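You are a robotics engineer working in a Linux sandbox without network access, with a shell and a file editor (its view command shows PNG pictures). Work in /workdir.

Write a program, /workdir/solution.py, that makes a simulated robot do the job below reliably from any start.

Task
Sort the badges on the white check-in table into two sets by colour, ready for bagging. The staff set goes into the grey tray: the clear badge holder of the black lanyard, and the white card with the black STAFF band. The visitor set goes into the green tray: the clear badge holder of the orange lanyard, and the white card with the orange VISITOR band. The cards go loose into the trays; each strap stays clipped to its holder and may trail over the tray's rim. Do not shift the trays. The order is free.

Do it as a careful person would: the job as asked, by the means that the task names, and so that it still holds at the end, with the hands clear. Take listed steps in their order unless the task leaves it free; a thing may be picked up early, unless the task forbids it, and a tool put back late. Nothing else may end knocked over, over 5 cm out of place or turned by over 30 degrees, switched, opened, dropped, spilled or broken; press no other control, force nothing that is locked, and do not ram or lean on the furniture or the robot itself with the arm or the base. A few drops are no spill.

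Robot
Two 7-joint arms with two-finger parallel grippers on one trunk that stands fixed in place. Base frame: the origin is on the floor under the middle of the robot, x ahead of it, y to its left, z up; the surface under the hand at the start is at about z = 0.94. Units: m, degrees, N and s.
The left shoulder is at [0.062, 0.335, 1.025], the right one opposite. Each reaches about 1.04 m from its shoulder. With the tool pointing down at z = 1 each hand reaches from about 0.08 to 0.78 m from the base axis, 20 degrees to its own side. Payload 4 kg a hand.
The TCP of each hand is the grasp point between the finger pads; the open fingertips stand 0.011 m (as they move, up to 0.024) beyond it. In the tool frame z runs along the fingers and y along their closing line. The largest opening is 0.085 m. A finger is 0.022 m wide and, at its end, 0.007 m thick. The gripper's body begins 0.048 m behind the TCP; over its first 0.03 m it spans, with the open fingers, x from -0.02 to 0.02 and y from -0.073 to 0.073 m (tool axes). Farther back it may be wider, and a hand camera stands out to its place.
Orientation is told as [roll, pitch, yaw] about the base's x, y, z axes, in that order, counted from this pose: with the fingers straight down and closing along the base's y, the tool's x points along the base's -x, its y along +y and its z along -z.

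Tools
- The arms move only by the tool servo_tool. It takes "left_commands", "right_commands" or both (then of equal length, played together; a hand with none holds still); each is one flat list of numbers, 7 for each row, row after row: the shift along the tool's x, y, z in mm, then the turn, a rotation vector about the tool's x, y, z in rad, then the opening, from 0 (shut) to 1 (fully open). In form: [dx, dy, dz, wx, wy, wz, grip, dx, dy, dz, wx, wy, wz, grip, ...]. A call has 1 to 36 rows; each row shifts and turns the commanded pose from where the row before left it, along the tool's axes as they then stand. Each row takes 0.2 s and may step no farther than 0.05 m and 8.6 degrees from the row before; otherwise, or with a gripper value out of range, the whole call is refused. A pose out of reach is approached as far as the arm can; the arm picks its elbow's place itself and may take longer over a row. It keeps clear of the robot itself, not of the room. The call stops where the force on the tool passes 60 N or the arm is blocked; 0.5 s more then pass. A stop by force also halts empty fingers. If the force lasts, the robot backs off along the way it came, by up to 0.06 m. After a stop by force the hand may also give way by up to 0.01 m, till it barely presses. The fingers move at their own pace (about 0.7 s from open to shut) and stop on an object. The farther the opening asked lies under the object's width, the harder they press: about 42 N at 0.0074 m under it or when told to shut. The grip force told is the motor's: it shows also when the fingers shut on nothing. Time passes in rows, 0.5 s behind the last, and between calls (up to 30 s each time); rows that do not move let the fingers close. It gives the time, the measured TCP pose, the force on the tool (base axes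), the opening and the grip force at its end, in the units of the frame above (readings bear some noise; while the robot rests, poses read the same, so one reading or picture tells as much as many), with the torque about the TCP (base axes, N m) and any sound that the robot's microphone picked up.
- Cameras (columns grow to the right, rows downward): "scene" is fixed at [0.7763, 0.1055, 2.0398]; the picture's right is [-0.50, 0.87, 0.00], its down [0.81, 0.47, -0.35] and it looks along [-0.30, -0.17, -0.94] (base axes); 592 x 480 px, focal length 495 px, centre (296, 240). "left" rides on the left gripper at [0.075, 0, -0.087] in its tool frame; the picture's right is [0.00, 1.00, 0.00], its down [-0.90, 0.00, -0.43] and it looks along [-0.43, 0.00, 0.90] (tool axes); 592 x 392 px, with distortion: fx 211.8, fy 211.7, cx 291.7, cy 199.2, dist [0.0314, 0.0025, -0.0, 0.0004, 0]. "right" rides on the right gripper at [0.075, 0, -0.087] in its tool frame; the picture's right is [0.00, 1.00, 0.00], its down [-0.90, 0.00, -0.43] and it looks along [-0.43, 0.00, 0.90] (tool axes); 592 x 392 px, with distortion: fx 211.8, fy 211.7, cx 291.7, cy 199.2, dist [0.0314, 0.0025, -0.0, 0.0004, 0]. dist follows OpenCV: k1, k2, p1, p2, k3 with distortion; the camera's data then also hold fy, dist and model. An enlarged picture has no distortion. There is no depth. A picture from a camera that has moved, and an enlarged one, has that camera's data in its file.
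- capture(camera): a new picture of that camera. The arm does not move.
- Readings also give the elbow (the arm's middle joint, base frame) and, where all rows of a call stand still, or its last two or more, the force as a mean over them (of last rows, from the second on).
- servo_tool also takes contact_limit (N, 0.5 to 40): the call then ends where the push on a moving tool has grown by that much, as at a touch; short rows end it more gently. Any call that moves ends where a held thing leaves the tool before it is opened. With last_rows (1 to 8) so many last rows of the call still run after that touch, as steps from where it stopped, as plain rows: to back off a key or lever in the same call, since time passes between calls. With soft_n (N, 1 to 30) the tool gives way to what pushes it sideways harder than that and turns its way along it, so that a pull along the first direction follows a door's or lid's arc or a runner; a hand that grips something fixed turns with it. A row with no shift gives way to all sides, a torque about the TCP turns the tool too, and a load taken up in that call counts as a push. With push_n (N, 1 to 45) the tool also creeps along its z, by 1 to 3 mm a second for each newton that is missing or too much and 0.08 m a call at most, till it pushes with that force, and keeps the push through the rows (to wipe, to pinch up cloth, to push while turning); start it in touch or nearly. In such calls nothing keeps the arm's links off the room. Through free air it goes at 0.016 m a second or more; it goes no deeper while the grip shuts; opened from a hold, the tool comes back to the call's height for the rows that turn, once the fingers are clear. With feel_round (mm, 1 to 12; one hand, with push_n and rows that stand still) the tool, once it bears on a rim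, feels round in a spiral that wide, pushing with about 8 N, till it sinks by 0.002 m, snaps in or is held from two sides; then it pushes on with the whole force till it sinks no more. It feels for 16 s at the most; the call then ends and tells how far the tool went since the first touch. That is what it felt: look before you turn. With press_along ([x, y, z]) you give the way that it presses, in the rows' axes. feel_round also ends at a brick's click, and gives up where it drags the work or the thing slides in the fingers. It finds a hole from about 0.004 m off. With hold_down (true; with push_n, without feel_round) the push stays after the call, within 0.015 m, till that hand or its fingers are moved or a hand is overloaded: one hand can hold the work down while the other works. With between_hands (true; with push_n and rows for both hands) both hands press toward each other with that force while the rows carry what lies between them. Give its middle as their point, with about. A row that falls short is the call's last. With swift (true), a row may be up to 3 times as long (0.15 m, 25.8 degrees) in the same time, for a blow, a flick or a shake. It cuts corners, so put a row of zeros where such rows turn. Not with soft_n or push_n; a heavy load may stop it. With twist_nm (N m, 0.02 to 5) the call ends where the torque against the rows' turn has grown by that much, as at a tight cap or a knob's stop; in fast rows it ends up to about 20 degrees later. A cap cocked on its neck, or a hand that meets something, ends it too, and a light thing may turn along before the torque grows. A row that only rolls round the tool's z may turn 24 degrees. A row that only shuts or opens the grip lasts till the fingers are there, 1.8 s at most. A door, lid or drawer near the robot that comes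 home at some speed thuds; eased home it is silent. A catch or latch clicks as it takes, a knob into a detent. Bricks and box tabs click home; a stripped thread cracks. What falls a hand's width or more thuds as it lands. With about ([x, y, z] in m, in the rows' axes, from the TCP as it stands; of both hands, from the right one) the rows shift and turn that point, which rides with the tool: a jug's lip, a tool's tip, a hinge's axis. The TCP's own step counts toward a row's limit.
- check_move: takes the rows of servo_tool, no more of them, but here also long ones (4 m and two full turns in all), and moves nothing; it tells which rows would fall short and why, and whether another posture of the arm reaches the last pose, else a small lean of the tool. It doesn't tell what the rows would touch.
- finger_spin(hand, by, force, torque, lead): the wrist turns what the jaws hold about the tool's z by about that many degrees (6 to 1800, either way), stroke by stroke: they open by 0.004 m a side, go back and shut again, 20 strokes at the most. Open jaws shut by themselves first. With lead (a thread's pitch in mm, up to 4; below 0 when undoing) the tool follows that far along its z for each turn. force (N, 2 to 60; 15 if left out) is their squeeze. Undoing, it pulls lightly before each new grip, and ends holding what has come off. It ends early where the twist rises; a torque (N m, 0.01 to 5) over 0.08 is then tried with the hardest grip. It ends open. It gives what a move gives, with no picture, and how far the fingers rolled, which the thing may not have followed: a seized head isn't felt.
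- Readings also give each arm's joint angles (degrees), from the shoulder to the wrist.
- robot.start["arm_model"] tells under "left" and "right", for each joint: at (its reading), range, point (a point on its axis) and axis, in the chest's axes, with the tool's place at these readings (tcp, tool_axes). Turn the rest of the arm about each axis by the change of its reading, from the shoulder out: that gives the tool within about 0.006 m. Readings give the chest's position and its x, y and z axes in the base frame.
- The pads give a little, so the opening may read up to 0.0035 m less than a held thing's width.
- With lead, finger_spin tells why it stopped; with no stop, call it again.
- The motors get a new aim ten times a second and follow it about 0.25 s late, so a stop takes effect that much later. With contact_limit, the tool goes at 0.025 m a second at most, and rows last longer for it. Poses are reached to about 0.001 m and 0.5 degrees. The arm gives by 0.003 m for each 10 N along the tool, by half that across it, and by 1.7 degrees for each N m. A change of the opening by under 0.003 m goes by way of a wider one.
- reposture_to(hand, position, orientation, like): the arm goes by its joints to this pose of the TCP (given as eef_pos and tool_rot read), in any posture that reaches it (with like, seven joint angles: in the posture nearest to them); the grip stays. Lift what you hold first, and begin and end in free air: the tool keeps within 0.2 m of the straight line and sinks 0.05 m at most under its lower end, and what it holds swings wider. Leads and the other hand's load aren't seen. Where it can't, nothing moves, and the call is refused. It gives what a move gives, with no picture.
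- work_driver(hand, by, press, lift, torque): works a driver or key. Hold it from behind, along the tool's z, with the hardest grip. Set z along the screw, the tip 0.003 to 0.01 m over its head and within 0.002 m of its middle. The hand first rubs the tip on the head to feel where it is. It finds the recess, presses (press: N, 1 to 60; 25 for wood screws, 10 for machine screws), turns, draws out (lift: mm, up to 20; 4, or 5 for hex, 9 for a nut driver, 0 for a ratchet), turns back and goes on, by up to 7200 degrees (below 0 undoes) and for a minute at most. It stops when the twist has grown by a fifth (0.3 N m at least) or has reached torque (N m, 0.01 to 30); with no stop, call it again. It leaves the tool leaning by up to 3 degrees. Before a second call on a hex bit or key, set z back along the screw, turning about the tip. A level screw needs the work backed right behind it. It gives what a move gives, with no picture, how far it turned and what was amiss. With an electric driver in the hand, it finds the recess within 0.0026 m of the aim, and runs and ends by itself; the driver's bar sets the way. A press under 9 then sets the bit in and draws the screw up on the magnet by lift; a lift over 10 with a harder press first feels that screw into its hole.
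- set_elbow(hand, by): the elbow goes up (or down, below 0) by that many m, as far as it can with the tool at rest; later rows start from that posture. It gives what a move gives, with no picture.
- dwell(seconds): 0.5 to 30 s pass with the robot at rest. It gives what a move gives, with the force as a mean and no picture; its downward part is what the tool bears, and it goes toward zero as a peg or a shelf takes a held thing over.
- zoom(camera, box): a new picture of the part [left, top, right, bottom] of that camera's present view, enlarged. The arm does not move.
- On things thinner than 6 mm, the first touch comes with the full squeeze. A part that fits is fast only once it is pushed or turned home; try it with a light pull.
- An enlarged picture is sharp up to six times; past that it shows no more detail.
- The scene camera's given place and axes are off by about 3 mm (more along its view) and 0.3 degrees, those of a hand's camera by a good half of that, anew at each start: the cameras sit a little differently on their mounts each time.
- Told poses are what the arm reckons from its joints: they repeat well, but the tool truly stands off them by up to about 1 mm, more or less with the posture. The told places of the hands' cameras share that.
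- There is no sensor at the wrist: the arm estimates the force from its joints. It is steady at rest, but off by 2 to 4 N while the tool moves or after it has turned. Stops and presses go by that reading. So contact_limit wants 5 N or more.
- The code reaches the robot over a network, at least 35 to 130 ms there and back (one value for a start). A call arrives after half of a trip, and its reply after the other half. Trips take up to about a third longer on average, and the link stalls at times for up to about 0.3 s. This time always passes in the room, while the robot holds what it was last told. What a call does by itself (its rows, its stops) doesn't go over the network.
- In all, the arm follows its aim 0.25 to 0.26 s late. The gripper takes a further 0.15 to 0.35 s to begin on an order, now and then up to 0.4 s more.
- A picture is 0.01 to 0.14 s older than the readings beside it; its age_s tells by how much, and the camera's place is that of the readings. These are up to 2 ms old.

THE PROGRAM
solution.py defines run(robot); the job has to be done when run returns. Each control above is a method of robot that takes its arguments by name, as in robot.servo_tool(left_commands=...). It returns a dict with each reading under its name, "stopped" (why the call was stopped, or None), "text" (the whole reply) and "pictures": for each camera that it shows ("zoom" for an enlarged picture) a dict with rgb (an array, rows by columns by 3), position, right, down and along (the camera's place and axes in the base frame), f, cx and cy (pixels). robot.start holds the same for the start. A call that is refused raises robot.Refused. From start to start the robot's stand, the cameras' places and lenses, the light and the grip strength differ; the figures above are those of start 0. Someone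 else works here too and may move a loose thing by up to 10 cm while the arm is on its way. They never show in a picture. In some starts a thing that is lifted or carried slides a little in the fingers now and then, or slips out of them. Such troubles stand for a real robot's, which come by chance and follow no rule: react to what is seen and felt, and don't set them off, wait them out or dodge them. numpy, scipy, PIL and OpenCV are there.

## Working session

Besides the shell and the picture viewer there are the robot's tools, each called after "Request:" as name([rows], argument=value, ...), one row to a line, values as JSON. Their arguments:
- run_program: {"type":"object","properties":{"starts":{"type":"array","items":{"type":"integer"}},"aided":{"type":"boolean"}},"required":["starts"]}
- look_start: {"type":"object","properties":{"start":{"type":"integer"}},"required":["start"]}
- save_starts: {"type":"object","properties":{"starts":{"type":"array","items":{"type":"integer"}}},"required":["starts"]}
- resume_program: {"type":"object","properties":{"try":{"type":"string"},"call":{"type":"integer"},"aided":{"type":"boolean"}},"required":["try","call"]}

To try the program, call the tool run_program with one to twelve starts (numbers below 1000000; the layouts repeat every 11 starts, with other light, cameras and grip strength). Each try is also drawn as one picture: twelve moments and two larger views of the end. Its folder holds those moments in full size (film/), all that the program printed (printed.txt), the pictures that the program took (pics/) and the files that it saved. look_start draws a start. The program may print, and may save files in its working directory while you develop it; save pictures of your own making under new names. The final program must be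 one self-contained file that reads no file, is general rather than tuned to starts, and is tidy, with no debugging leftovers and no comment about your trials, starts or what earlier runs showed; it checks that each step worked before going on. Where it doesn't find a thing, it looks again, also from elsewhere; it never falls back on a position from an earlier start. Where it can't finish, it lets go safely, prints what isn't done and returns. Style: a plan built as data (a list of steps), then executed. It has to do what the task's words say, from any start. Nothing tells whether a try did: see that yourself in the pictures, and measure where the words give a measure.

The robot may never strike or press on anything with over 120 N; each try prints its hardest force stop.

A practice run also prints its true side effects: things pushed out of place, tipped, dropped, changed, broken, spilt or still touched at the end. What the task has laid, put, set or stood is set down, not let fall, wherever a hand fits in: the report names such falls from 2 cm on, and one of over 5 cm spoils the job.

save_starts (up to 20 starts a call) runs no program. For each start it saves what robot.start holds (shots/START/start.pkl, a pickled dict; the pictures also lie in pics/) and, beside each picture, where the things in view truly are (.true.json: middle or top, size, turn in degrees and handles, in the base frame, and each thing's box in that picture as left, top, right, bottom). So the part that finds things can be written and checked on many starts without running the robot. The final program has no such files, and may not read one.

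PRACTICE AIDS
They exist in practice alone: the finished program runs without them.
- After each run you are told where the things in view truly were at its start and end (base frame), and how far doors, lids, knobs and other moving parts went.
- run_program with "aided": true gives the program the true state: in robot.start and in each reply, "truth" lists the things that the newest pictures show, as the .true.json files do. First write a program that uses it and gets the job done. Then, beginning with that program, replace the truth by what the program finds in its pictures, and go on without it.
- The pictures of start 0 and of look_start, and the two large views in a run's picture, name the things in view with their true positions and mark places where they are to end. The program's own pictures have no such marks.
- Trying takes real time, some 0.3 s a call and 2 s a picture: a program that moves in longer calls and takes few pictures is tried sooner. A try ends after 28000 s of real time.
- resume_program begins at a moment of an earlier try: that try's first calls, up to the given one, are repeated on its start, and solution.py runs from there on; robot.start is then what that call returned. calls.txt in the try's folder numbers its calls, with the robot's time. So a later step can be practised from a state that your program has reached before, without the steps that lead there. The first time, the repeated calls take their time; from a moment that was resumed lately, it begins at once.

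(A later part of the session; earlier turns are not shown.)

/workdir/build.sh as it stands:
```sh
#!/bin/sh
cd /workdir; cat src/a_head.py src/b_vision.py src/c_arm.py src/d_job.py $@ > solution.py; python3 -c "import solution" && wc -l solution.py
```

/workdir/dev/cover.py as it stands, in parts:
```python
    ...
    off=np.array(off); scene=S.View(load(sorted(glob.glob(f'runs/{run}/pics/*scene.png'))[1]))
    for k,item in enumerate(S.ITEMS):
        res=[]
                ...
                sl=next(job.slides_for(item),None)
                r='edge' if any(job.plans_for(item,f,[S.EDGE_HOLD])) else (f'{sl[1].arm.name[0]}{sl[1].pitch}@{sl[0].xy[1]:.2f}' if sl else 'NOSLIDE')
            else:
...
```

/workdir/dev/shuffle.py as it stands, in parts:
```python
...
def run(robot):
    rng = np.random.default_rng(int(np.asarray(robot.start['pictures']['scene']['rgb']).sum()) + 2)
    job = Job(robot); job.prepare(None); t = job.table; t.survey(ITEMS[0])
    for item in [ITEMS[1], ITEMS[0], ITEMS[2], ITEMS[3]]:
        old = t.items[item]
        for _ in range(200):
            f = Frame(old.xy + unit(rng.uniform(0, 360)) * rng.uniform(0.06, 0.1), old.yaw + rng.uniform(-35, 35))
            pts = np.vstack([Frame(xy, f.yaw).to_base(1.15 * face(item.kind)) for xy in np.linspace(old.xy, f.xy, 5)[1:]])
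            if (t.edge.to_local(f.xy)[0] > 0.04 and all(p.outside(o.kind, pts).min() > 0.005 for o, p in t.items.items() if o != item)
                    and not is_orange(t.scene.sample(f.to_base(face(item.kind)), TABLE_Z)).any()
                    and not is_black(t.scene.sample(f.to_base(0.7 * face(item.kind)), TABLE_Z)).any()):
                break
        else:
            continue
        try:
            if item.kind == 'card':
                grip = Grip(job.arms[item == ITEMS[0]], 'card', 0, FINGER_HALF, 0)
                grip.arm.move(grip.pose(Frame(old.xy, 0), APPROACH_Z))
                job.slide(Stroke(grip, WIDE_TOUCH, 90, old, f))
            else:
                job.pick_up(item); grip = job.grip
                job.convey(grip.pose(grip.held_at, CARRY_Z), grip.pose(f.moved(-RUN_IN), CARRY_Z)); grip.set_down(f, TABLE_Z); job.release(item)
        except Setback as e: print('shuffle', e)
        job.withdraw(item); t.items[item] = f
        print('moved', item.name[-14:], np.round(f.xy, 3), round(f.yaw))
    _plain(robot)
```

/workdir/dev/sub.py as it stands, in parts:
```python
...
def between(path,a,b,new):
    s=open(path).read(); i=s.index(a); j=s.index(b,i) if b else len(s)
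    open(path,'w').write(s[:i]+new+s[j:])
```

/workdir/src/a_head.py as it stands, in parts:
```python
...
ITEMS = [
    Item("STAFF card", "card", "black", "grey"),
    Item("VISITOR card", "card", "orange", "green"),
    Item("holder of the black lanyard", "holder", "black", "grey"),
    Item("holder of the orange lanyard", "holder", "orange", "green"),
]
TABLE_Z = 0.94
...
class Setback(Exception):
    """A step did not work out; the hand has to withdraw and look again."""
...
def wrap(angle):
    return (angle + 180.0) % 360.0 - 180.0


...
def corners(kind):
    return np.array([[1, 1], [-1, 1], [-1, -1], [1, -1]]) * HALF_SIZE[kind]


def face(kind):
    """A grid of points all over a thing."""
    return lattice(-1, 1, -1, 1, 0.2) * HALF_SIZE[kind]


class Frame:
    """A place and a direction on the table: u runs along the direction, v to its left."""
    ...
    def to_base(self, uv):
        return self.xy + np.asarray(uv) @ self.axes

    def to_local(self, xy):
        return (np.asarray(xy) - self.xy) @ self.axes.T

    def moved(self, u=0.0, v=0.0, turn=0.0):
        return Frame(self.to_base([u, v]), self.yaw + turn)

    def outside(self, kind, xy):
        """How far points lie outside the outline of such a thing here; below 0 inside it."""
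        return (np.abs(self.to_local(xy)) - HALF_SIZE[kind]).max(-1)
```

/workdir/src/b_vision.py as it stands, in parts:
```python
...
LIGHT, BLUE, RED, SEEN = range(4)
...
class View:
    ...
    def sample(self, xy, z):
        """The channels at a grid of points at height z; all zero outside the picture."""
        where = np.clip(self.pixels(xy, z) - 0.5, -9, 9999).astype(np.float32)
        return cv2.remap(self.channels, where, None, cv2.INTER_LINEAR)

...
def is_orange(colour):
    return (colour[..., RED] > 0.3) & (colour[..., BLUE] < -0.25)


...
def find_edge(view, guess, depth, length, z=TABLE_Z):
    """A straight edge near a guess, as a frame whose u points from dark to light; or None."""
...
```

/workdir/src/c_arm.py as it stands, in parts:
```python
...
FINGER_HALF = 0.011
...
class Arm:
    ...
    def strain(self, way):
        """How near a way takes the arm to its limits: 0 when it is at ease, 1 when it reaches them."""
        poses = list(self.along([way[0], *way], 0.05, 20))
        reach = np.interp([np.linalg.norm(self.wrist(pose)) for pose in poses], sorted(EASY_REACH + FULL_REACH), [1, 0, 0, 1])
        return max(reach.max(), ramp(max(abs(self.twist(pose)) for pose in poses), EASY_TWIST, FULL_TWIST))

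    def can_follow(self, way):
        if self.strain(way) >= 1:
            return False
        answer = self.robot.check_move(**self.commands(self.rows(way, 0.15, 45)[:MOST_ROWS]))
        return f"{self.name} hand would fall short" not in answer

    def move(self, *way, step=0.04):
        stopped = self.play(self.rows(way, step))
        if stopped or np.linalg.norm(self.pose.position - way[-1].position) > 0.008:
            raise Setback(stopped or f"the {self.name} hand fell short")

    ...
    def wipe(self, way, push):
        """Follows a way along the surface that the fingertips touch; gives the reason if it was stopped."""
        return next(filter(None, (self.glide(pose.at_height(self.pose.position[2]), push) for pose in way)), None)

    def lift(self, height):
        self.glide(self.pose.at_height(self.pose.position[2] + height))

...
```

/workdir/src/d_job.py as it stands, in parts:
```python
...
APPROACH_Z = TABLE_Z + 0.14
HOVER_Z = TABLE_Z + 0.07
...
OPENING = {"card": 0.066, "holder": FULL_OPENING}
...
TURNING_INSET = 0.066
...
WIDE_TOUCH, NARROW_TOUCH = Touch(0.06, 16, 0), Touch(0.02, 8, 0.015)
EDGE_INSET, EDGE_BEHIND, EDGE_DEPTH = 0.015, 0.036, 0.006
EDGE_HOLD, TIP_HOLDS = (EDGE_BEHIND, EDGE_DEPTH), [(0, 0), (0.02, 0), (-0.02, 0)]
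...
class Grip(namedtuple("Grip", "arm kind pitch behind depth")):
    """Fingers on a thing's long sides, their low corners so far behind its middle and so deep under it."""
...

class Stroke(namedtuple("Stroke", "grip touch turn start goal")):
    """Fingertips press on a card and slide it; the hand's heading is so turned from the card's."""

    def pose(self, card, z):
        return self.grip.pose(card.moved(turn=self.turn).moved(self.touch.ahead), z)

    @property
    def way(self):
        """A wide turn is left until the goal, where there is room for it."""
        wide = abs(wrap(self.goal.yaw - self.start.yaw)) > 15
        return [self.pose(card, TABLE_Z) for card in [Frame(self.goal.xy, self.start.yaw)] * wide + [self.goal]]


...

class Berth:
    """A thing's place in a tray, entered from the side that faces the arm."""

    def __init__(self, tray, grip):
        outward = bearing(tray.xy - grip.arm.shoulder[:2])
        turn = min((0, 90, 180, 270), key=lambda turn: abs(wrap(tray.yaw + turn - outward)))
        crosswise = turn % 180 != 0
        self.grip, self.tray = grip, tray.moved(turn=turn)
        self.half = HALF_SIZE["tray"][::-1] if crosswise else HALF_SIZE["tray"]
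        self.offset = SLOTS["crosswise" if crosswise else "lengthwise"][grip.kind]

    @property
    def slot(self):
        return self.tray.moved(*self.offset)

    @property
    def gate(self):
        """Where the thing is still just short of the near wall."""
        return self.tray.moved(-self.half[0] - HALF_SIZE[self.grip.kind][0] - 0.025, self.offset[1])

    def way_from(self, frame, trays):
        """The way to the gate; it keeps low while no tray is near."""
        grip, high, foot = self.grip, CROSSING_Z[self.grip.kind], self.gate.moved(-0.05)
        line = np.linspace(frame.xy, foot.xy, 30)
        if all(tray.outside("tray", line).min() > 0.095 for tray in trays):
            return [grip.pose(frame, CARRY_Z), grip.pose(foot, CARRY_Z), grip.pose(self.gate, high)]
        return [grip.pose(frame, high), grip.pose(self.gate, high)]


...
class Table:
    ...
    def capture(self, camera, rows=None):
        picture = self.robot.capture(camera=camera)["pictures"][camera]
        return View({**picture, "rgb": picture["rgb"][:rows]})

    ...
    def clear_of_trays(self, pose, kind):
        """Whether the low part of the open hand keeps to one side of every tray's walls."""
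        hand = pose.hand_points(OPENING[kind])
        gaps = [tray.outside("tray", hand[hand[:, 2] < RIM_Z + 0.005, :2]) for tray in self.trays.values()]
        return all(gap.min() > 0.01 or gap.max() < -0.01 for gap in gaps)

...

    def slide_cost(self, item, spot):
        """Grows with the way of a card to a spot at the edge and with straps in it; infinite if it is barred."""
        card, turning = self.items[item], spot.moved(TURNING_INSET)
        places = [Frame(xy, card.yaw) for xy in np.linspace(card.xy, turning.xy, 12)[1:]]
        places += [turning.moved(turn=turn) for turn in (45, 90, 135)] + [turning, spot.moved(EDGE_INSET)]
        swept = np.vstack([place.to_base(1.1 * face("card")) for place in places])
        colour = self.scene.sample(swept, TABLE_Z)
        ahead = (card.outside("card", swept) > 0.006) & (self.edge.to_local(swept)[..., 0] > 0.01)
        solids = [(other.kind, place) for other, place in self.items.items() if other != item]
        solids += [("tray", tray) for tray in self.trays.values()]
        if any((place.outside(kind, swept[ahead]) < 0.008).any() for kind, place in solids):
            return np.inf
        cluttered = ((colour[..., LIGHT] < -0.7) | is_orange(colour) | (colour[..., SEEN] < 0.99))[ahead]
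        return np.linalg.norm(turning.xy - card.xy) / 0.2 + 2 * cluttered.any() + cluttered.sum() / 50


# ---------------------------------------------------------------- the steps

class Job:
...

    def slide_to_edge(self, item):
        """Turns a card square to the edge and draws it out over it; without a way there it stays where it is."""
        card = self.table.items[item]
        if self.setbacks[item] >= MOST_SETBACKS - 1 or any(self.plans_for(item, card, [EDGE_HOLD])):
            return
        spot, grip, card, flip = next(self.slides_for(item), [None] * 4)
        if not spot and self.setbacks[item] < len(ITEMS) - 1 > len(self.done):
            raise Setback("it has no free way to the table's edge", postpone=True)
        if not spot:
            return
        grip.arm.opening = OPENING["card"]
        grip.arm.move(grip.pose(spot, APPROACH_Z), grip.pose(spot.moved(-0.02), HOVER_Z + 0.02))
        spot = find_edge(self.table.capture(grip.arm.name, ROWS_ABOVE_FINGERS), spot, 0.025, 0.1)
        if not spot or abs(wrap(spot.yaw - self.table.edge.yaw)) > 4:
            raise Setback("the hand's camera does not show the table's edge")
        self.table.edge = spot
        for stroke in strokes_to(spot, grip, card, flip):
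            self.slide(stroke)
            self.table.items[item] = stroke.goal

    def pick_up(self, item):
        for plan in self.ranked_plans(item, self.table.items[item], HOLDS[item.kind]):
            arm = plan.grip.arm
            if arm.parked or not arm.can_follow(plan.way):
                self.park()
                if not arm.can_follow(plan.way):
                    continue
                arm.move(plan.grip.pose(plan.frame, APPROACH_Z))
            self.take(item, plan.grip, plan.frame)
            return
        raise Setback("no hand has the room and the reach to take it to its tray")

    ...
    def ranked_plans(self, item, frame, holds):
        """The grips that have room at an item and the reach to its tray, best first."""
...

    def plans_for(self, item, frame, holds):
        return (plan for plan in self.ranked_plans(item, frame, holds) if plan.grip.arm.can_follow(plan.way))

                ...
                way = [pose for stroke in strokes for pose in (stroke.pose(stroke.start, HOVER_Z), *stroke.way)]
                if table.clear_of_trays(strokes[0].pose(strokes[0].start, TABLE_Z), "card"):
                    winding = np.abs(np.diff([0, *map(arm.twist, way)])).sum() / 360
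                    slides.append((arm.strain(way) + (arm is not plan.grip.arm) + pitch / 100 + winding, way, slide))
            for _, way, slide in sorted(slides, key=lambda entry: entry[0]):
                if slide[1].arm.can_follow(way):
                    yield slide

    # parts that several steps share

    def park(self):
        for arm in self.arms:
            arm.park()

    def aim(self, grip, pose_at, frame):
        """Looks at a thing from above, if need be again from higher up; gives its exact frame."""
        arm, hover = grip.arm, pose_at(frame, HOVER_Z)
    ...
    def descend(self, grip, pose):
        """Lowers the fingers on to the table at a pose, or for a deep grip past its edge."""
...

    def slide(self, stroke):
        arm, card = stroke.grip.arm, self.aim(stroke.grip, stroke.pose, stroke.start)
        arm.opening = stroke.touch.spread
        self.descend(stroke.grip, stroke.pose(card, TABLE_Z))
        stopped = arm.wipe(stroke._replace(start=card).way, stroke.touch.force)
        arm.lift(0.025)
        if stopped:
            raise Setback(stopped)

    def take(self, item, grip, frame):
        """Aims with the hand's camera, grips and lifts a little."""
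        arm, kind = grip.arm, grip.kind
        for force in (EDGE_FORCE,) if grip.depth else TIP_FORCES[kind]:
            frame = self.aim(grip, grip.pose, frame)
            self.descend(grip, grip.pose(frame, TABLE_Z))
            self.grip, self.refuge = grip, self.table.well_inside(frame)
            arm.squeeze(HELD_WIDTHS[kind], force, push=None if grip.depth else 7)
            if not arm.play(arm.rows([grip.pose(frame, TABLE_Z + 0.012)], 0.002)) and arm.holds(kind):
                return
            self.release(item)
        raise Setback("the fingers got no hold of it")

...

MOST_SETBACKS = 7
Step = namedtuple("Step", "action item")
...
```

View /workdir/viz/s.png

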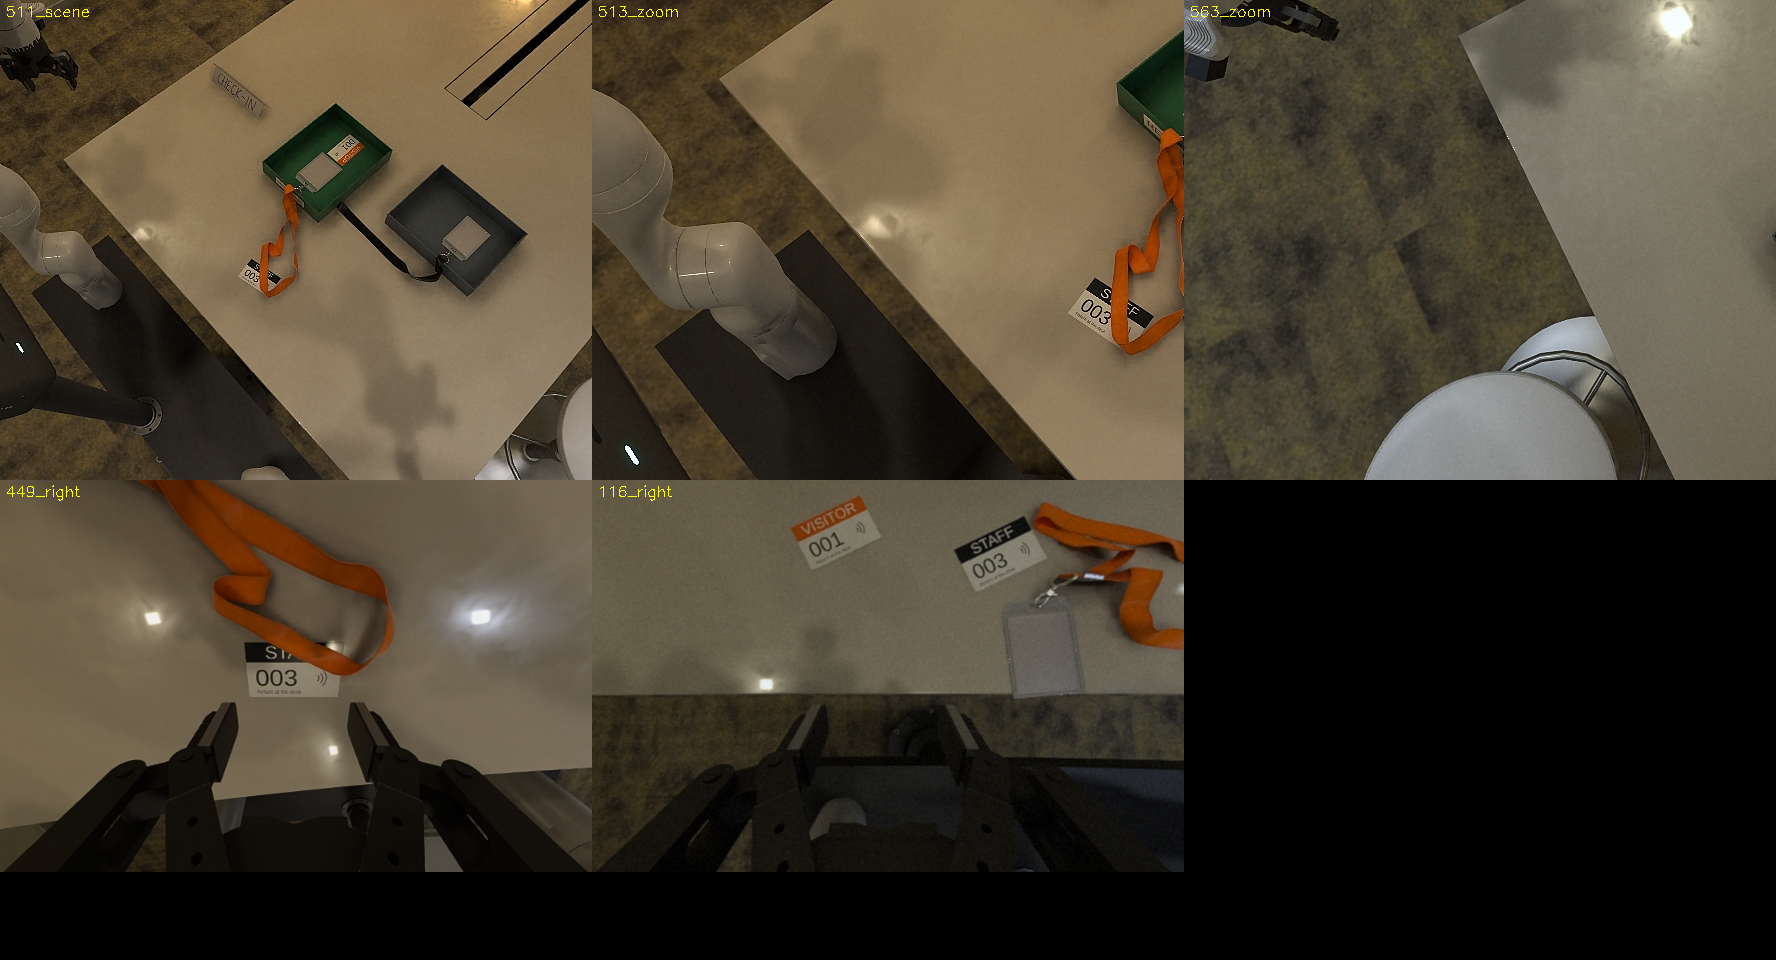

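```bash
cd /workdir && python3 - <<'EOF'
from dev.sub import sub, between
between('src/d_job.py','class Stroke(','class Berth:','''class Stroke(namedtuple("Stroke", "grip touch turn places")):
    """Fingertips press on a card and slide it from place to place; the hand's heading is so turned from the card's."""

    def pose(self, card, z=TABLE_Z):
        return self.grip.pose(card.moved(turn=self.turn).moved(self.touch.ahead), z)


class Slide(namedtuple("Slide", "card spot roundabout flip grip")):
    """A card's way to a spot at the table's edge: straight, or first along the edge and then toward it."""

    @property
    def route(self):
        """The card's places until it is turned, which is left until just before the spot."""
        insets = [self.spot.to_local(self.card.xy)[0]] * self.roundabout + [TURNING_INSET]
        return [self.card] + [Frame(self.spot.moved(inset).xy, self.card.yaw) for inset in insets]

    @property
    def strokes(self):
        """A card that juts out is first pushed in, so that no fingertip ever presses it beyond the edge."""
        card, spot, route, strokes = self.card, self.spot, self.route, []
        turned, out = (spot.moved(inset, turn=self.flip) for inset in (TURNING_INSET, EDGE_INSET))
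        if spot.to_local(card.to_base(corners("card")))[:, 0].min() < 0.01:
            strokes, route = [Stroke(self.grip, NARROW_TOUCH, spot.yaw - card.yaw, route)], route[-1:]
        return strokes + [Stroke(self.grip, WIDE_TOUCH, 90, route + [turned]),
                          Stroke(self.grip, NARROW_TOUCH, self.flip, [turned, out])]


''')
between('src/d_job.py','    def slide_cost(','# ---------------------------------------------------------------- the steps','''    def slide_cost(self, item, slide):
        """Grows with the length of a card's way and with straps in it; infinite if it is barred."""
        card, turning = slide.card, slide.spot.moved(TURNING_INSET)
        line = np.vstack([np.linspace(a.xy, b.xy, 12) for a, b in zip(slide.route, slide.route[1:])])
        places = [Frame(xy, card.yaw) for xy in line] + [turning.moved(turn=turn) for turn in (0, 45, 90, 135)]
        swept = np.vstack([place.to_base(1.1 * face("card")) for place in places + [slide.spot.moved(EDGE_INSET)]])
        ahead = (card.outside("card", swept) > 0.006) & (self.edge.to_local(swept)[..., 0] > 0.01)
        solids = [(other.kind, place) for other, place in self.items.items() if other != item]
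        solids += [("tray", tray) for tray in self.trays.values()]
        if any((place.outside(kind, swept[ahead]) < 0.008).any() for kind, place in solids):
            return np.inf
        colour = self.scene.sample(swept, TABLE_Z)
        cluttered = ((colour[..., LIGHT] < -0.7) | is_orange(colour) | (colour[..., SEEN] < 0.99))[ahead]
        return np.linalg.norm(np.diff(line, axis=0), axis=1).sum() / 0.2 + 2 * cluttered.any() + cluttered.sum() / 50


''')
between('src/d_job.py','    def slide_to_edge(','    def pick_up(','''    def slide_to_edge(self, item):
        """Turns a card square to the edge and draws it out over it; without a way there it stays where it is."""
        if self.setbacks[item] >= MOST_SETBACKS - 2 or self.can_take_at_edge(item, self.table.items[item]):
            return
        slide = next(self.slides_for(item), None)
        if not slide:
            if self.setbacks[item] < 2 and not any(other.kind == "card" for other in self.done):
                raise Setback("it has no free way to the table's edge yet", postpone=True)
            return
        grip, spot = slide.grip, slide.spot
        grip.arm.opening = OPENING["card"]
        grip.arm.move(grip.pose(spot, APPROACH_Z), grip.pose(spot.moved(-0.02), HOVER_Z + 0.02))
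        spot = find_edge(self.table.capture(grip.arm.name), spot, 0.025, 0.1)
        if not spot or abs(wrap(spot.yaw - self.table.edge.yaw)) > 4:
            raise Setback("the hand's camera does not show the table's edge")
        self.table.edge = spot
        for stroke in slide._replace(spot=spot).strokes:
            self.push(stroke)
            self.table.items[item] = stroke.places[-1]

''')
between('src/d_job.py','    def plans_for(','    # parts that several','''    def can_take_at_edge(self, item, card):
        return any(plan.grip.arm.can_follow(plan.way) for plan in self.ranked_plans(item, card, [EDGE_HOLD]))

    def slides_for(self, item):
        """Slides of a card to a spot at the edge from which it can be taken to its tray, best first."""
        edge, card, options = self.table.edge, self.table.items[item], []
        for shift, roundabout in product(np.arange(-0.3, 0.31, 0.025), (False, True)):
            slide = Slide(card, edge.moved(v=edge.to_local(card.xy)[1] + shift), roundabout, None, None)
            cost = self.table.slide_cost(item, slide) + roundabout / 4
            if cost < np.inf:
                plans = self.ranked_plans(item, slide.spot.moved(EDGE_INSET - 0.005), [EDGE_HOLD])
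                options += [(cost + plan.effort, slide, plan) for plan in plans[:1]]
        for _, slide, plan in sorted(options, key=lambda option: option[0]):
            if plan.grip.arm.can_follow(plan.way):
                yield from self.hands_for(slide, plan.grip.arm)

    def hands_for(self, outline, taker):
        """Fills in the hands and their headings that can carry out a slide, best first."""
        options = []
        for arm, pitch, turn, flip in product(self.arms, (0, 15, 30), (0, 180), (0, 180)):
            grip = Grip(arm, "card", pitch, 0 if pitch else FINGER_HALF, 0)
            slide = outline._replace(card=outline.card.moved(turn=turn), flip=flip, grip=grip)
            way = [pose for stroke in slide.strokes
                   for pose in (stroke.pose(stroke.places[0], HOVER_Z), *map(stroke.pose, stroke.places))]
            if self.table.clear_of_trays(way[1], "card"):
                winding = np.abs(np.diff([0, *map(arm.twist, way)])).sum() / 360
                options.append((arm.strain(way) + (arm is not taker) + pitch / 100 + winding, slide, way))
        for _, slide, way in sorted(options, key=lambda option: option[0]):
            if slide.grip.arm.can_follow(way):
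                yield slide

''')
between('src/d_job.py','    def slide(self, stroke):','    def take(','''    def push(self, stroke):
        arm, card = stroke.grip.arm, self.aim(stroke.grip, stroke.pose, stroke.places[0])
        arm.opening = stroke.touch.spread
        self.descend(stroke.grip, stroke.pose(card))
        stopped = arm.wipe([stroke.pose(place) for place in stroke.places[1:]], stroke.touch.force)
        arm.lift(0.025)
        if stopped:
            raise Setback(stopped)

''')
sub('src/d_job.py',[('MOST_SETBACKS = 7','MOST_SETBACKS = 8')])
sub('dev/shuffle.py',[("job.slide(Stroke(grip, WIDE_TOUCH, 90, old, f))","job.push(Stroke(grip, WIDE_TOUCH, 90, [old, Frame(f.xy, old.yaw), f]))")])
sub('dev/cover.py',[("any(job.plans_for(item,f,[S.EDGE_HOLD]))","job.can_take_at_edge(item,f)"),("{sl[1].arm.name[0]}{sl[1].pitch}@{sl[0].xy[1]:.2f}","{sl.grip.arm.name[0]}{sl.grip.pitch}{\"@L\"[sl.roundabout]}{sl.spot.xy[1]:.2f}"),("enumerate(S.ITEMS):","enumerate(S.ITEMS[:2]):")])
EOF
./build.sh dev/shuffle.py dev/harness.py; python3 dev/cover.py
```

```text
1164 solution.py
36 STAFF card r0@0.10 r0@0.09 l0L0.33 r0@0.09 r0@0.07 r0@0.11 r0@0.09 r0@0.10 r0@0.07 r0L0.07 r0@0.08 r0@0.10 r0@0.08 r0@0.07 r0@0.11 r0@0.08 r0@0.10 r0L0.09 r0@0.08 l0L0.33 r0@0.10 r0@0.09 r0@0.11 r0@0.10 r0@0.09
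36 VISITOR card l0@0.20 l0@0.15 l0L0.53 l0@0.52 l0@0.50 l0@0.17 l0@0.51 l0@0.16 l0@0.52 l0@0.51 l0@0.15 l0@0.14 l0@0.15 l0@0.15 l0@0.18 l0@0.52 l0@0.52 l0@0.13 l0@0.14 l0@0.14 l0@0.50 l0@0.16 l0@0.15 l0@0.53 l0@0.50
37 STAFF card r0@0.05 r0@0.02 r0@0.04 r0@0.04 r0@0.04 r0@0.03 r0@0.04 r0@0.03 r0@0.04 r0@0.04 r0L0.04 r0@0.04 r0@0.03 r30L0.30 r0L0.06 r0@0.05 r0@0.04 r0@0.04 r0@0.03 r0L0.03 r0@0.03 r0@0.04 r0@0.03 r0@0.06 r0L0.03
37 VISITOR card l0@0.17 l0@0.53 l0@0.12 l0@0.12 l0@0.15 l0@0.48 l0@0.10 l0@0.13 l0@0.10 l0L0.49 l0@0.53 l0@0.51 l0@0.11 l0@0.11 l0@0.51 l0@0.12 l0@0.51 l0@0.53 l0@0.13 l0@0.11 l0@0.54 r30L0.27 l0@0.12 l0L0.30 l0@0.13
38 STAFF card r0@0.15 r0@0.15 r15@0.14 r0@0.15 r15@0.14 r0@0.13 r0@0.14 r0@0.13 r0@0.14 r0@0.13 r0@0.13 r0@0.14 r0@0.12 r15L0.16 r15@0.13 r0@0.16 r0@0.13 r0@0.12 r0@0.13 r0@0.15 r0@0.16 r0@0.15 r15@0.16 r0@0.13 r0@0.14
38 VISITOR card l0@0.25 l0@0.52 l0@0.52 l0@0.20 l0@0.21 l0@0.18 l0@0.53 l0@0.52 l0@0.23 l0@0.52 l0@0.52 l0@0.53 l0@0.51 l0@0.53 l0L0.48 l0@0.19 l0@0.52 l0@0.52 l0@0.51 l0@0.53 l0@0.52 l0@0.52 l0@0.53 l0@0.18 l0@0.52
```

```bash
cd /workdir && ls . src dev && cat build.sh && wc -l src/*.py && cat src/a_head.py
```

```text
.:
build.sh
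dev
pics
runs
shots
solution.py
src
start0
viz

dev:
calls.sh
cover.py
drop.py
exp1.py
exp2.py
exp3.py
exp4.py
exp5.py
exp6.py
exp7.py
gates.py
geo.py
harness.py
lg.sh
lib0.py
patches.py
pic.py
resume.py
sheet.py
shuffle.py
src_v1
src_v2
stats.py
sub.py
sum.py
tg.py
tg2.py
th.py
tl.py
tr.py
traydbg.py
truth.py
tv.py
x1.py
x2.py
x3.py
x4.py
x5.py
x6.py
x7.py

src:
a_head.py
b_vision.py
c_arm.py
d_job.py
#!/bin/sh
cd /workdir; cat src/a_head.py src/b_vision.py src/c_arm.py src/d_job.py $@ > solution.py; python3 -c "import solution" && wc -l solution.py
   92 src/a_head.py
  327 src/b_vision.py
  186 src/c_arm.py
  492 src/d_job.py
 1097 total
"""Sorts the staff and the visitor badge set into their trays.

The scene camera finds the things and the hand camera aims each grip. A holder is taken by its
sides where it lies. A card is too thin for a firm grip on the table, so the fingertips first
slide it until it juts out over the table's edge, and it is taken by its sides there.
Lengths are in m, angles in degrees and forces in N, unless a name says otherwise.
"""
from collections import Counter, namedtuple
from itertools import dropwhile, product

import cv2
import numpy as np
from scipy.ndimage import gaussian_filter1d
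from scipy.optimize import least_squares
from scipy.spatial import ConvexHull
from scipy.spatial.transform import Rotation

Item = namedtuple("Item", "name kind colour tray")
ITEMS = [
    Item("STAFF card", "card", "black", "grey"),
    Item("VISITOR card", "card", "orange", "green"),
    Item("holder of the black lanyard", "holder", "black", "grey"),
    Item("holder of the orange lanyard", "holder", "orange", "green"),
]

TABLE_Z = 0.94
FLOOR_Z = TABLE_Z + 0.003
RIM_Z = TABLE_Z + 0.05
HALF_SIZE = {"card": (0.0428, 0.027), "holder": (0.052, 0.036), "tray": (0.13, 0.10)}
THICKNESS = {"card": 0.001, "holder": 0.003}


class Setback(Exception):
    """A step did not work out; the hand has to withdraw and look again."""

    def __init__(self, reason, weight=1, postpone=False):
        super().__init__(reason)
        self.weight, self.postpone = weight, postpone


# ---------------------------------------------------------------- plane geometry

def wrap(angle):
    return (angle + 180.0) % 360.0 - 180.0


def unit(angle):
    return np.array([np.cos(np.radians(angle)), np.sin(np.radians(angle))])


def bearing(vector):
    return float(np.degrees(np.arctan2(vector[1], vector[0])))


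def grid(first, second):
    return np.stack(np.meshgrid(first, second, indexing="ij"), -1)


def lattice(u_from, u_to, v_from, v_to, step=0.002):
    return grid(np.arange(u_from, u_to + 1e-9, step), np.arange(v_from, v_to + 1e-9, step))


def corners(kind):
    return np.array([[1, 1], [-1, 1], [-1, -1], [1, -1]]) * HALF_SIZE[kind]


def face(kind):
    """A grid of points all over a thing."""
    return lattice(-1, 1, -1, 1, 0.2) * HALF_SIZE[kind]


class Frame:
    """A place and a direction on the table: u runs along the direction, v to its left."""

    def __init__(self, xy, yaw):
        self.xy, self.yaw = np.array(xy, float), float(wrap(yaw))
        self.axes = np.array([unit(yaw), unit(yaw + 90)])

    def to_base(self, uv):
        return self.xy + np.asarray(uv) @ self.axes

    def to_local(self, xy):
        return (np.asarray(xy) - self.xy) @ self.axes.T

    def moved(self, u=0.0, v=0.0, turn=0.0):
        return Frame(self.to_base([u, v]), self.yaw + turn)

    def outside(self, kind, xy):
        """How far points lie outside the outline of such a thing here; below 0 inside it."""
        return (np.abs(self.to_local(xy)) - HALF_SIZE[kind]).max(-1)
```

```bash
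cd /workdir && cat src/b_vision.py
```

```text
# ---------------------------------------------------------------- vision

Thing = namedtuple("Thing", "kind frame score scale orangeness")
LIGHT, BLUE, RED, SEEN = range(4)
ROWS_ABOVE_FINGERS = 215
SURE, LIKELY = 0.55, 0.4


def log_colours(picture):
    return np.log(np.asarray(picture["rgb"], np.float32) + 8)


def table_colour(picture):
    """The table is the bulk of a picture's bright part."""
    colours = log_colours(picture)[::3, ::3].reshape(-1, 3)
    light = colours.mean(1)
    return np.median(colours[light > np.percentile(light, 90) - 0.4], 0)


class View:
    """A picture as lightness, blueness and redness relative to the table's colour."""

    def __init__(self, picture, table=None):
        self.picture = picture
        self.table = table_colour(picture) if table is None else table
        r, g, b = np.moveaxis(log_colours(picture) - self.table, -1, 0)
        self.channels = np.dstack([(r + g + b) / 3, b - (r + g) / 2, r - g, np.ones_like(r)])
        self.eye = np.array(picture["position"], float)

    def pixels(self, xy, z):
        camera = self.picture
        rays = np.concatenate([xy, np.full(np.shape(xy)[:-1] + (1,), z)], -1) - self.eye
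        depth = np.maximum(rays @ camera["along"], 1e-3)
        x, y = rays @ camera["right"] / depth, rays @ camera["down"] / depth
        if camera.get("dist") is not None:
            k1, k2, p1, p2, k3 = camera["dist"]
            r2 = x * x + y * y
            gain = 1 + r2 * (k1 + r2 * (k2 + r2 * k3))
            x, y = (x * gain + 2 * p1 * x * y + p2 * (r2 + 2 * x * x),
                    y * gain + 2 * p2 * x * y + p1 * (r2 + 2 * y * y))
        return np.stack([camera["cx"] + camera["f"] * x,
                         camera["cy"] + camera.get("fy", camera["f"]) * y], -1)

    def sample(self, xy, z):
        """The channels at a grid of points at height z; all zero outside the picture."""
        where = np.clip(self.pixels(xy, z) - 0.5, -9, 9999).astype(np.float32)
        return cv2.remap(self.channels, where, None, cv2.INTER_LINEAR)

    def expose_like(self, other, area):
        """Evens out the difference in exposure to another view, over a grid of points."""
        mine, theirs = self.sample(area, TABLE_Z), other.sample(area, TABLE_Z)
        shared = np.minimum(mine, theirs)[..., SEEN] > 0.99
        bright = shared & (theirs[..., LIGHT] >= np.median(theirs[shared, LIGHT]))
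        self.channels[..., :SEEN] += np.median((theirs - mine)[bright, :SEEN], 0)


def is_orange(colour):
    return (colour[..., RED] > 0.3) & (colour[..., BLUE] < -0.25)


def is_green(colour):
    return (colour[..., RED] < -0.24) & (colour[..., RED] + colour[..., BLUE] < -0.14)


def is_black(colour):
    return (colour[..., LIGHT] < -0.8) & ~is_green(colour) & ~is_orange(colour)


def is_grey(colour):
    return (colour[..., LIGHT] < -0.45) & (colour[..., BLUE] - colour[..., RED] / 2 > 0.18) & ~is_green(colour)


def whiteness(colour):
    return colour[..., LIGHT] + colour[..., BLUE] * 2 / 3


def ramp(value, low, high):
    return np.clip((value - low) / (high - low), 0, 1)


class BoxMeans:
    """Mean colour of a box (in mm) laid round every second cell of a top view at once."""
    REACH_MM = 60

    def __init__(self, top, cell_mm):
        sums = np.moveaxis(cv2.integral(top, sdepth=cv2.CV_32F), -1, 0)
        self.phases = {(u, v): sums[:, u::2, v::2].copy() for u in (0, 1) for v in (0, 1)}
        self.cell_mm, self.border = cell_mm, round(self.REACH_MM / cell_mm)
        self.shape = [(size + 1) // 2 - self.border for size in sums.shape[1:]]

    def __call__(self, u_span, v_span):
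        (u0, u1), (v0, v1) = (sorted(self.border + round(end / self.cell_mm) for end in span)
                              for span in (u_span, v_span))
        a, b, c, d = (self.phases[u % 2, v % 2][:, u // 2:, v // 2:][:, :self.shape[0], :self.shape[1]]
                      for u, v in ((u1, v1), (u0, v1), (u1, v0), (u0, v0)))
        return np.moveaxis((a - b - c + d) / ((u1 - u0) * (v1 - v0)), 0, -1)

    def across_side(self, u_span, v, depth):
        """The colours just inside and just outside a stretch of a long side."""
        out = np.sign(v) * depth
        return self(u_span, (v - out, v)), self(u_span, (v, v + out))

    def across_end(self, u, v_span, depth):
        out = np.sign(u) * depth
        return self((u - out, u), v_span), self((u, u + out), v_span)


def holder_score(mean):
    """Clear plastic: bluer than the table, lighter than a tray, and so all round its outline."""
    def plastic(colour):
        return (ramp(colour[..., BLUE], 0.01, 0.06) * ramp(colour[..., LIGHT], -0.85, -0.65)
                * (np.abs(colour[..., RED]) < 0.25))

    outline = [mean.across_side(u, v, 6) for u in ((-48, -16), (-16, 16), (16, 48)) for v in (-36, 36)]
    outline += [mean.across_end(u, v, 6) for u in (-52, 52) for v in ((-32, -4), (4, 32))]
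    edges = [plastic(inner) * np.maximum(ramp((inner - outer)[..., BLUE], 0.015, 0.085),
                                         ramp((inner - outer)[..., LIGHT], 0.2, 0.5))
             for inner, outer in outline]
    face = [plastic(mean(u, v)) for u in ((-44, -16), (-16, 16), (16, 44)) for v in ((-28, 0), (0, 28))]
    return np.mean(edges, 0) * ramp(np.mean(face, 0), 0.1, 0.6)


def card_score(mean):
    """A white rectangle with a number and, along its +v side, a band with lettering."""
    thirds = ((-42, -14), (-14, 14), (14, 42))
    band = [ramp(whiteness(mean(u, (0, 6)) - mean(u, (8, 26))), 0.1, 0.45) for u in thirds]
    plain = [mean.across_side(u, -27, 4) for u in thirds] + [mean.across_end(u, (-26, 6), 4) for u in (-43, 43)]
    dyed = [mean.across_side((-42, 42), 27, 4)] + [mean.across_end(u, (8, 26), 4) for u in (-43, 43)]
    edges = [ramp(whiteness(inner - outer), 0.01, 0.09) for inner, outer in plain]
    edges += [ramp(np.abs(inner - outer)[..., :SEEN].max(-1), 0.08, 0.3) for inner, outer in dyed]
    band_ends = np.maximum(whiteness(mean((-42, -34), (10, 24))), whiteness(mean((34, 42), (10, 24))))
    lettering = ramp(whiteness(mean((-24, 24), (12, 22))) - band_ends, 0.03, 0.2)
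    number = ramp(whiteness(mean((6, 20), (-18, 4)) - mean((-36, 2), (-16, 0))), 0.02, 0.1)
    return np.mean(band, 0) * np.mean(edges, 0) * (2 + lettering + number) / 4


SCORES = {"card": card_score, "holder": holder_score}


def score_at(view, kind, frame, z):
    cells = (np.arange(2 * BoxMeans.REACH_MM) + 0.5 - BoxMeans.REACH_MM) / 1000
    return float(SCORES[kind](BoxMeans(view.sample(frame.to_base(grid(cells, cells)), z), 1))[0, 0])


def rough_places(view, kind, area, z, yaws):
    """The best few places for such a thing among the points of an area, in any of these turns."""
    cell, border, found = 0.002, BoxMeans.REACH_MM / 1000, []
    for yaw in yaws:
        turned = Frame([0, 0], yaw)
        low, high = turned.to_local(area).min(0) - 0.015, turned.to_local(area).max(0) + 0.015
        cells = [np.arange(a - border, b + border, cell) + cell / 2 for a, b in zip(low, high)]
        score = SCORES[kind](BoxMeans(view.sample(turned.to_base(grid(*cells)), z), 1000 * cell))
        score = cv2.GaussianBlur(score.astype(np.float32), (3, 3), 0.5)
        peaks = (score > 0.3) & (score == cv2.dilate(score, np.ones((7, 7))))
        found += [(score[tuple(at)], Frame(turned.to_base(low + 2 * cell * at), yaw)) for at in np.argwhere(peaks)]
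    places = []
    for _, frame in sorted(found, key=lambda entry: -entry[0]):
        if (np.abs(area - frame.xy).max(-1).min() < 0.02
                and all(np.linalg.norm(frame.xy - other.xy) > 0.02 for other in places)):
            places.append(frame)
    return places[:6]


def fit_outline(view, kind, frame, z):
    """Snaps a rough place to the outline; also gives its scale and the share of it that fits."""
    half, scale = np.array(HALF_SIZE[kind]), 1.0
    across = np.arange(-24, 25) * 0.00025
    step = np.r_[np.ones(6), 0, -np.ones(6)]
    for _ in range(3):
        rows, shifts = [], []
        for axis, sign, part in product((0, 1), (-1, 1), (-0.72, -0.36, 0, 0.36, 0.72)):
            normal, tangent = sign * np.eye(2)[axis], np.eye(2)[1 - axis]
            middle = (normal + part * tangent) * half * scale
            stretch = grid(across, np.linspace(-0.18, 0.18, 16) * half[1 - axis]) @ [normal, tangent]
            profile = view.sample(frame.to_base(middle + stretch), z).mean(1)
            if profile[:, SEEN].min() > 0.99:
                profile = profile * [1, 3, 1, 0]
                contrast = profile[:12].mean(0) - profile[-12:].mean(0)
                shifts.append(across[6 + np.argmax(np.correlate(profile @ contrast, step))])
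                rows.append([*normal, middle[0] * normal[1] - middle[1] * normal[0], middle @ normal])
        if len(rows) < 10:
            return frame, scale, 0.0
        fit = least_squares(lambda p: np.r_[np.array(rows) @ p - shifts, 0.005 * p[3]], np.zeros(4),
                            loss="soft_l1", f_scale=0.0003, x_scale=[1, 1, 25, 25], gtol=1e-12)
        du, dv, turn, growth = fit.x
        frame, scale = frame.moved(du, dv, np.degrees(turn)), scale * (1 + growth)
    return frame, scale, np.sum(np.abs(fit.fun[:-1]) < 0.001) / 20


def roughness(patch):
    """How much the lightness wavers across a patch sampled in mm; high on a metal hook."""
    return float(np.abs(np.diff(patch[:, ::2, LIGHT], 2, axis=1)).mean())


def strap_orangeness(view, frame, z):
    """Above 0 where the hook at the frame's -u end leads to an orange strap."""
    rays = []
    for swing in range(-96, 97, 8):
        ray = view.sample(frame.moved(-0.045, turn=180 + swing).to_base(lattice(0, 0.08, -0.007, 0.007, 0.001)), z)
        orange, black = ((mask[32:40].mean() + mask[58:76].mean() - mask[8:26].mean()) / 2
                         for mask in (is_orange(ray), is_black(ray)))
        rays.append((3 * roughness(ray[2:30]) + max(orange, black / 2), orange - max(black, 0.1)))
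    around = view.sample(frame.to_base(lattice(-0.085, -0.025, -0.05, 0.05)), z)
    return max(rays)[1] + 1.5 * is_orange(around).mean()


def describe(view, kind, frame, z):
    """The thing at about this place; a holder's u points away from its hook."""
    frame, scale, fitting = fit_outline(view, kind, frame, z)
    score = score_at(view, kind, frame, z) * ramp(fitting, 0.2, 0.7) * ramp(abs(scale - 1), 0.2, 0.05)
    if kind == "card":
        band = view.sample(frame.to_base(lattice(-0.04, 0.04, 0.01, 0.024)), z)
        return Thing(kind, frame, score, scale, np.median(band[..., RED]) - 0.15)
    slot = lattice(-0.051, -0.041, -0.012, 0.012, 0.001)
    hook, turn = max((roughness(view.sample(frame.moved(turn=turn).to_base(slot), z)), turn) for turn in (0, 180))
    frame = frame.moved(turn=turn)
    return Thing(kind, frame, score * ramp(hook, -0.03, 0.06), scale, strap_orangeness(view, frame, z))


def distinct(things, least=SURE):
    """The believable things, best first, without those that overlap a better one of their kind."""
    kept = []
    for thing in sorted(things, key=lambda thing: abs(thing.scale - 1) - thing.score):
        core = thing.frame.to_base(0.8 * face(thing.kind))
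        if thing.score > least and all(other.kind != thing.kind or other.frame.outside(other.kind, core).min() > 0
                                       for other in kept):
            kept.append(thing)
    return kept


def find_things(view, kind, area, yaws=None, least=SURE):
    """The cards or holders whose middles lie in an area (a list of points), best first."""
    z = TABLE_Z + THICKNESS[kind]
    if yaws is None:
        yaws = np.arange(0, 360 if kind == "card" else 180, 7.5)
    return distinct([describe(view, kind, frame, z) for frame in rough_places(view, kind, area, z, yaws)], least)


def find_near(view, kind, frame):
    """The exact place of a thing that lies at about this frame, facing the same way; or None."""
    area = frame.to_base(lattice(-0.01, 0.01, -0.01, 0.01, 0.01)).reshape(-1, 2)
    yaws = [frame.yaw + end + turn for end in (0, 180) for turn in (-14, -7, 0, 7, 14)]
    for thing in find_things(view, kind, area, yaws, LIKELY):
        return thing.frame.moved(turn=180 * (abs(wrap(thing.frame.yaw - frame.yaw)) > 90))
    return None


def find_tray(view, colour):
    """Fits a tray's silhouette to a patch of its colour; gives its frame or None."""
    cell = 0.002
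    points = lattice(0.2, 1.25, -0.7, 0.7, cell)
    top = cv2.blur(view.sample(points, RIM_Z), (3, 3))
    mask = (is_green if colour == "green" else is_grey)(top).astype(np.uint8)
    disc = cv2.getStructuringElement(cv2.MORPH_ELLIPSE, (19, 19))
    mask = cv2.morphologyEx(cv2.medianBlur(mask, 5), cv2.MORPH_CLOSE, disc)
    cv2.drawContours(mask, cv2.findContours(mask, cv2.RETR_EXTERNAL, cv2.CHAIN_APPROX_NONE)[0], -1, 1, -1)
    mask = cv2.morphologyEx(mask, cv2.MORPH_OPEN, disc)
    well_seen = cv2.erode(top[..., SEEN], np.ones((7, 7))) > 0.99
    shrink = (view.eye[2] - RIM_Z) / (view.eye[2] - TABLE_Z)

    def misfit(pose, outline):
        rim = Frame(pose[:2], pose[2]).to_base(corners("tray"))
        foot = view.eye[:2] + (rim - view.eye[:2]) * shrink
        hull = ConvexHull(np.vstack([rim, foot])).equations
        return (outline @ hull[:, :2].T + hull[:, 2]).max(1)

    best, most = None, 0.42
    for contour in cv2.findContours(mask, cv2.RETR_EXTERNAL, cv2.CHAIN_APPROX_NONE)[0]:
        columns, rows = contour[::2, 0].T
        outline = points[rows, columns][well_seen[rows, columns]]
        if not 0.025 < cv2.contourArea(contour) * cell ** 2 < 0.085 or len(outline) < 80:
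            continue
        middle, _, yaw = cv2.minAreaRect(outline.astype(np.float32))
        for turn in (0, 90):
            fit = least_squares(misfit, [*middle, yaw + turn], args=(outline,), loss="cauchy",
                                f_scale=0.003, x_scale=[1, 1, 500])
            matched = np.sum(np.abs(fit.fun) < 0.005) * 2 * cell
            if matched > most and np.mean(fit.fun > 0.015) < 0.15:
                best, most = Frame(fit.x[:2], fit.x[2]), matched
    return best


def wall_contrast(view, colour, tray, axis, shifts):
    """How sharply a tray's colour ends at two opposite walls, for each shift of the tray across them."""
    half, axes = np.roll(HALF_SIZE["tray"], axis), np.roll(tray.axes, axis, 0)
    edges = [(side, RIM_Z) for side in (-1, 1)]
    edges += [(side, TABLE_Z) for side in (-1, 1) if side * axes[0] @ (view.eye[:2] - tray.xy) > half[0]]
    contrast = np.zeros(len(shifts))
    for side, z in edges:
        top = view.sample(tray.xy + grid(side * half[0] + shifts, np.arange(-half[1], half[1], 0.002)) @ axes, z)
        tint = np.clip(-top[..., RED] / 2 if colour == "green" else top[..., BLUE] - top[..., RED] / 2, 0, 0.35)
        well_seen = cv2.erode(top[..., SEEN], np.ones((3, 1))) > 0.99
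        contrast -= side * (np.gradient(tint, axis=0) * well_seen).sum(1)
    return gaussian_filter1d(contrast, 3, mode="constant")


def find_tray_near(view, colour, guess):
    """The exact frame of a tray that stands at about this one; or None."""
    shifts, best, most = np.arange(-0.025, 0.025, 0.001), None, 0
    for turn in np.arange(-2.5, 2.6, 0.5):
        tray = guess.moved(turn=turn)
        contrast = np.array([wall_contrast(view, colour, tray, axis, shifts) for axis in (0, 1)])
        if contrast.max(1).min() > 0.5 and contrast.max(1).sum() > most:
            best, most = tray.moved(*shifts[contrast.argmax(1)]), contrast.max(1).sum()
    return best


def find_edge(view, guess, depth, length, z=TABLE_Z):
    """A straight edge near a guess, as a frame whose u points from dark to light; or None."""
    points = grid(np.arange(-depth - 0.01, depth + 0.01, 0.0005), np.linspace(-length, length, 80))
    top = view.sample(guess.to_base(points), z)
    light = np.clip(top[..., LIGHT], -0.9, 0.1)
    rise = cv2.filter2D(light, -1, np.r_[-np.ones(8), 0, np.ones(8)][:, None] / 8)
    usable = ((top[..., SEEN] > 0.99) & ~is_orange(top)).astype(np.uint8)
    rise *= cv2.erode(usable, np.ones((21, 1)), borderValue=0)
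    marks = points[(rise > 0.15) & (rise == cv2.dilate(rise, np.ones((121, 1))))]
    best = np.zeros(len(marks), bool)
    for slope in np.arange(-0.4, 0.4, 0.005) if len(marks) else ():
        offset = marks[:, 0] - slope * marks[:, 1]
        near = np.abs(offset[:, None] - offset) < 0.002
        best = max(best, near[near.sum(1).argmax()], key=np.sum)
    if best.sum() < 24:
        return None
    slope, offset = np.polyfit(marks[best, 1], marks[best, 0], 1)
    return guess.moved(offset, turn=-np.degrees(np.arctan(slope)))
```

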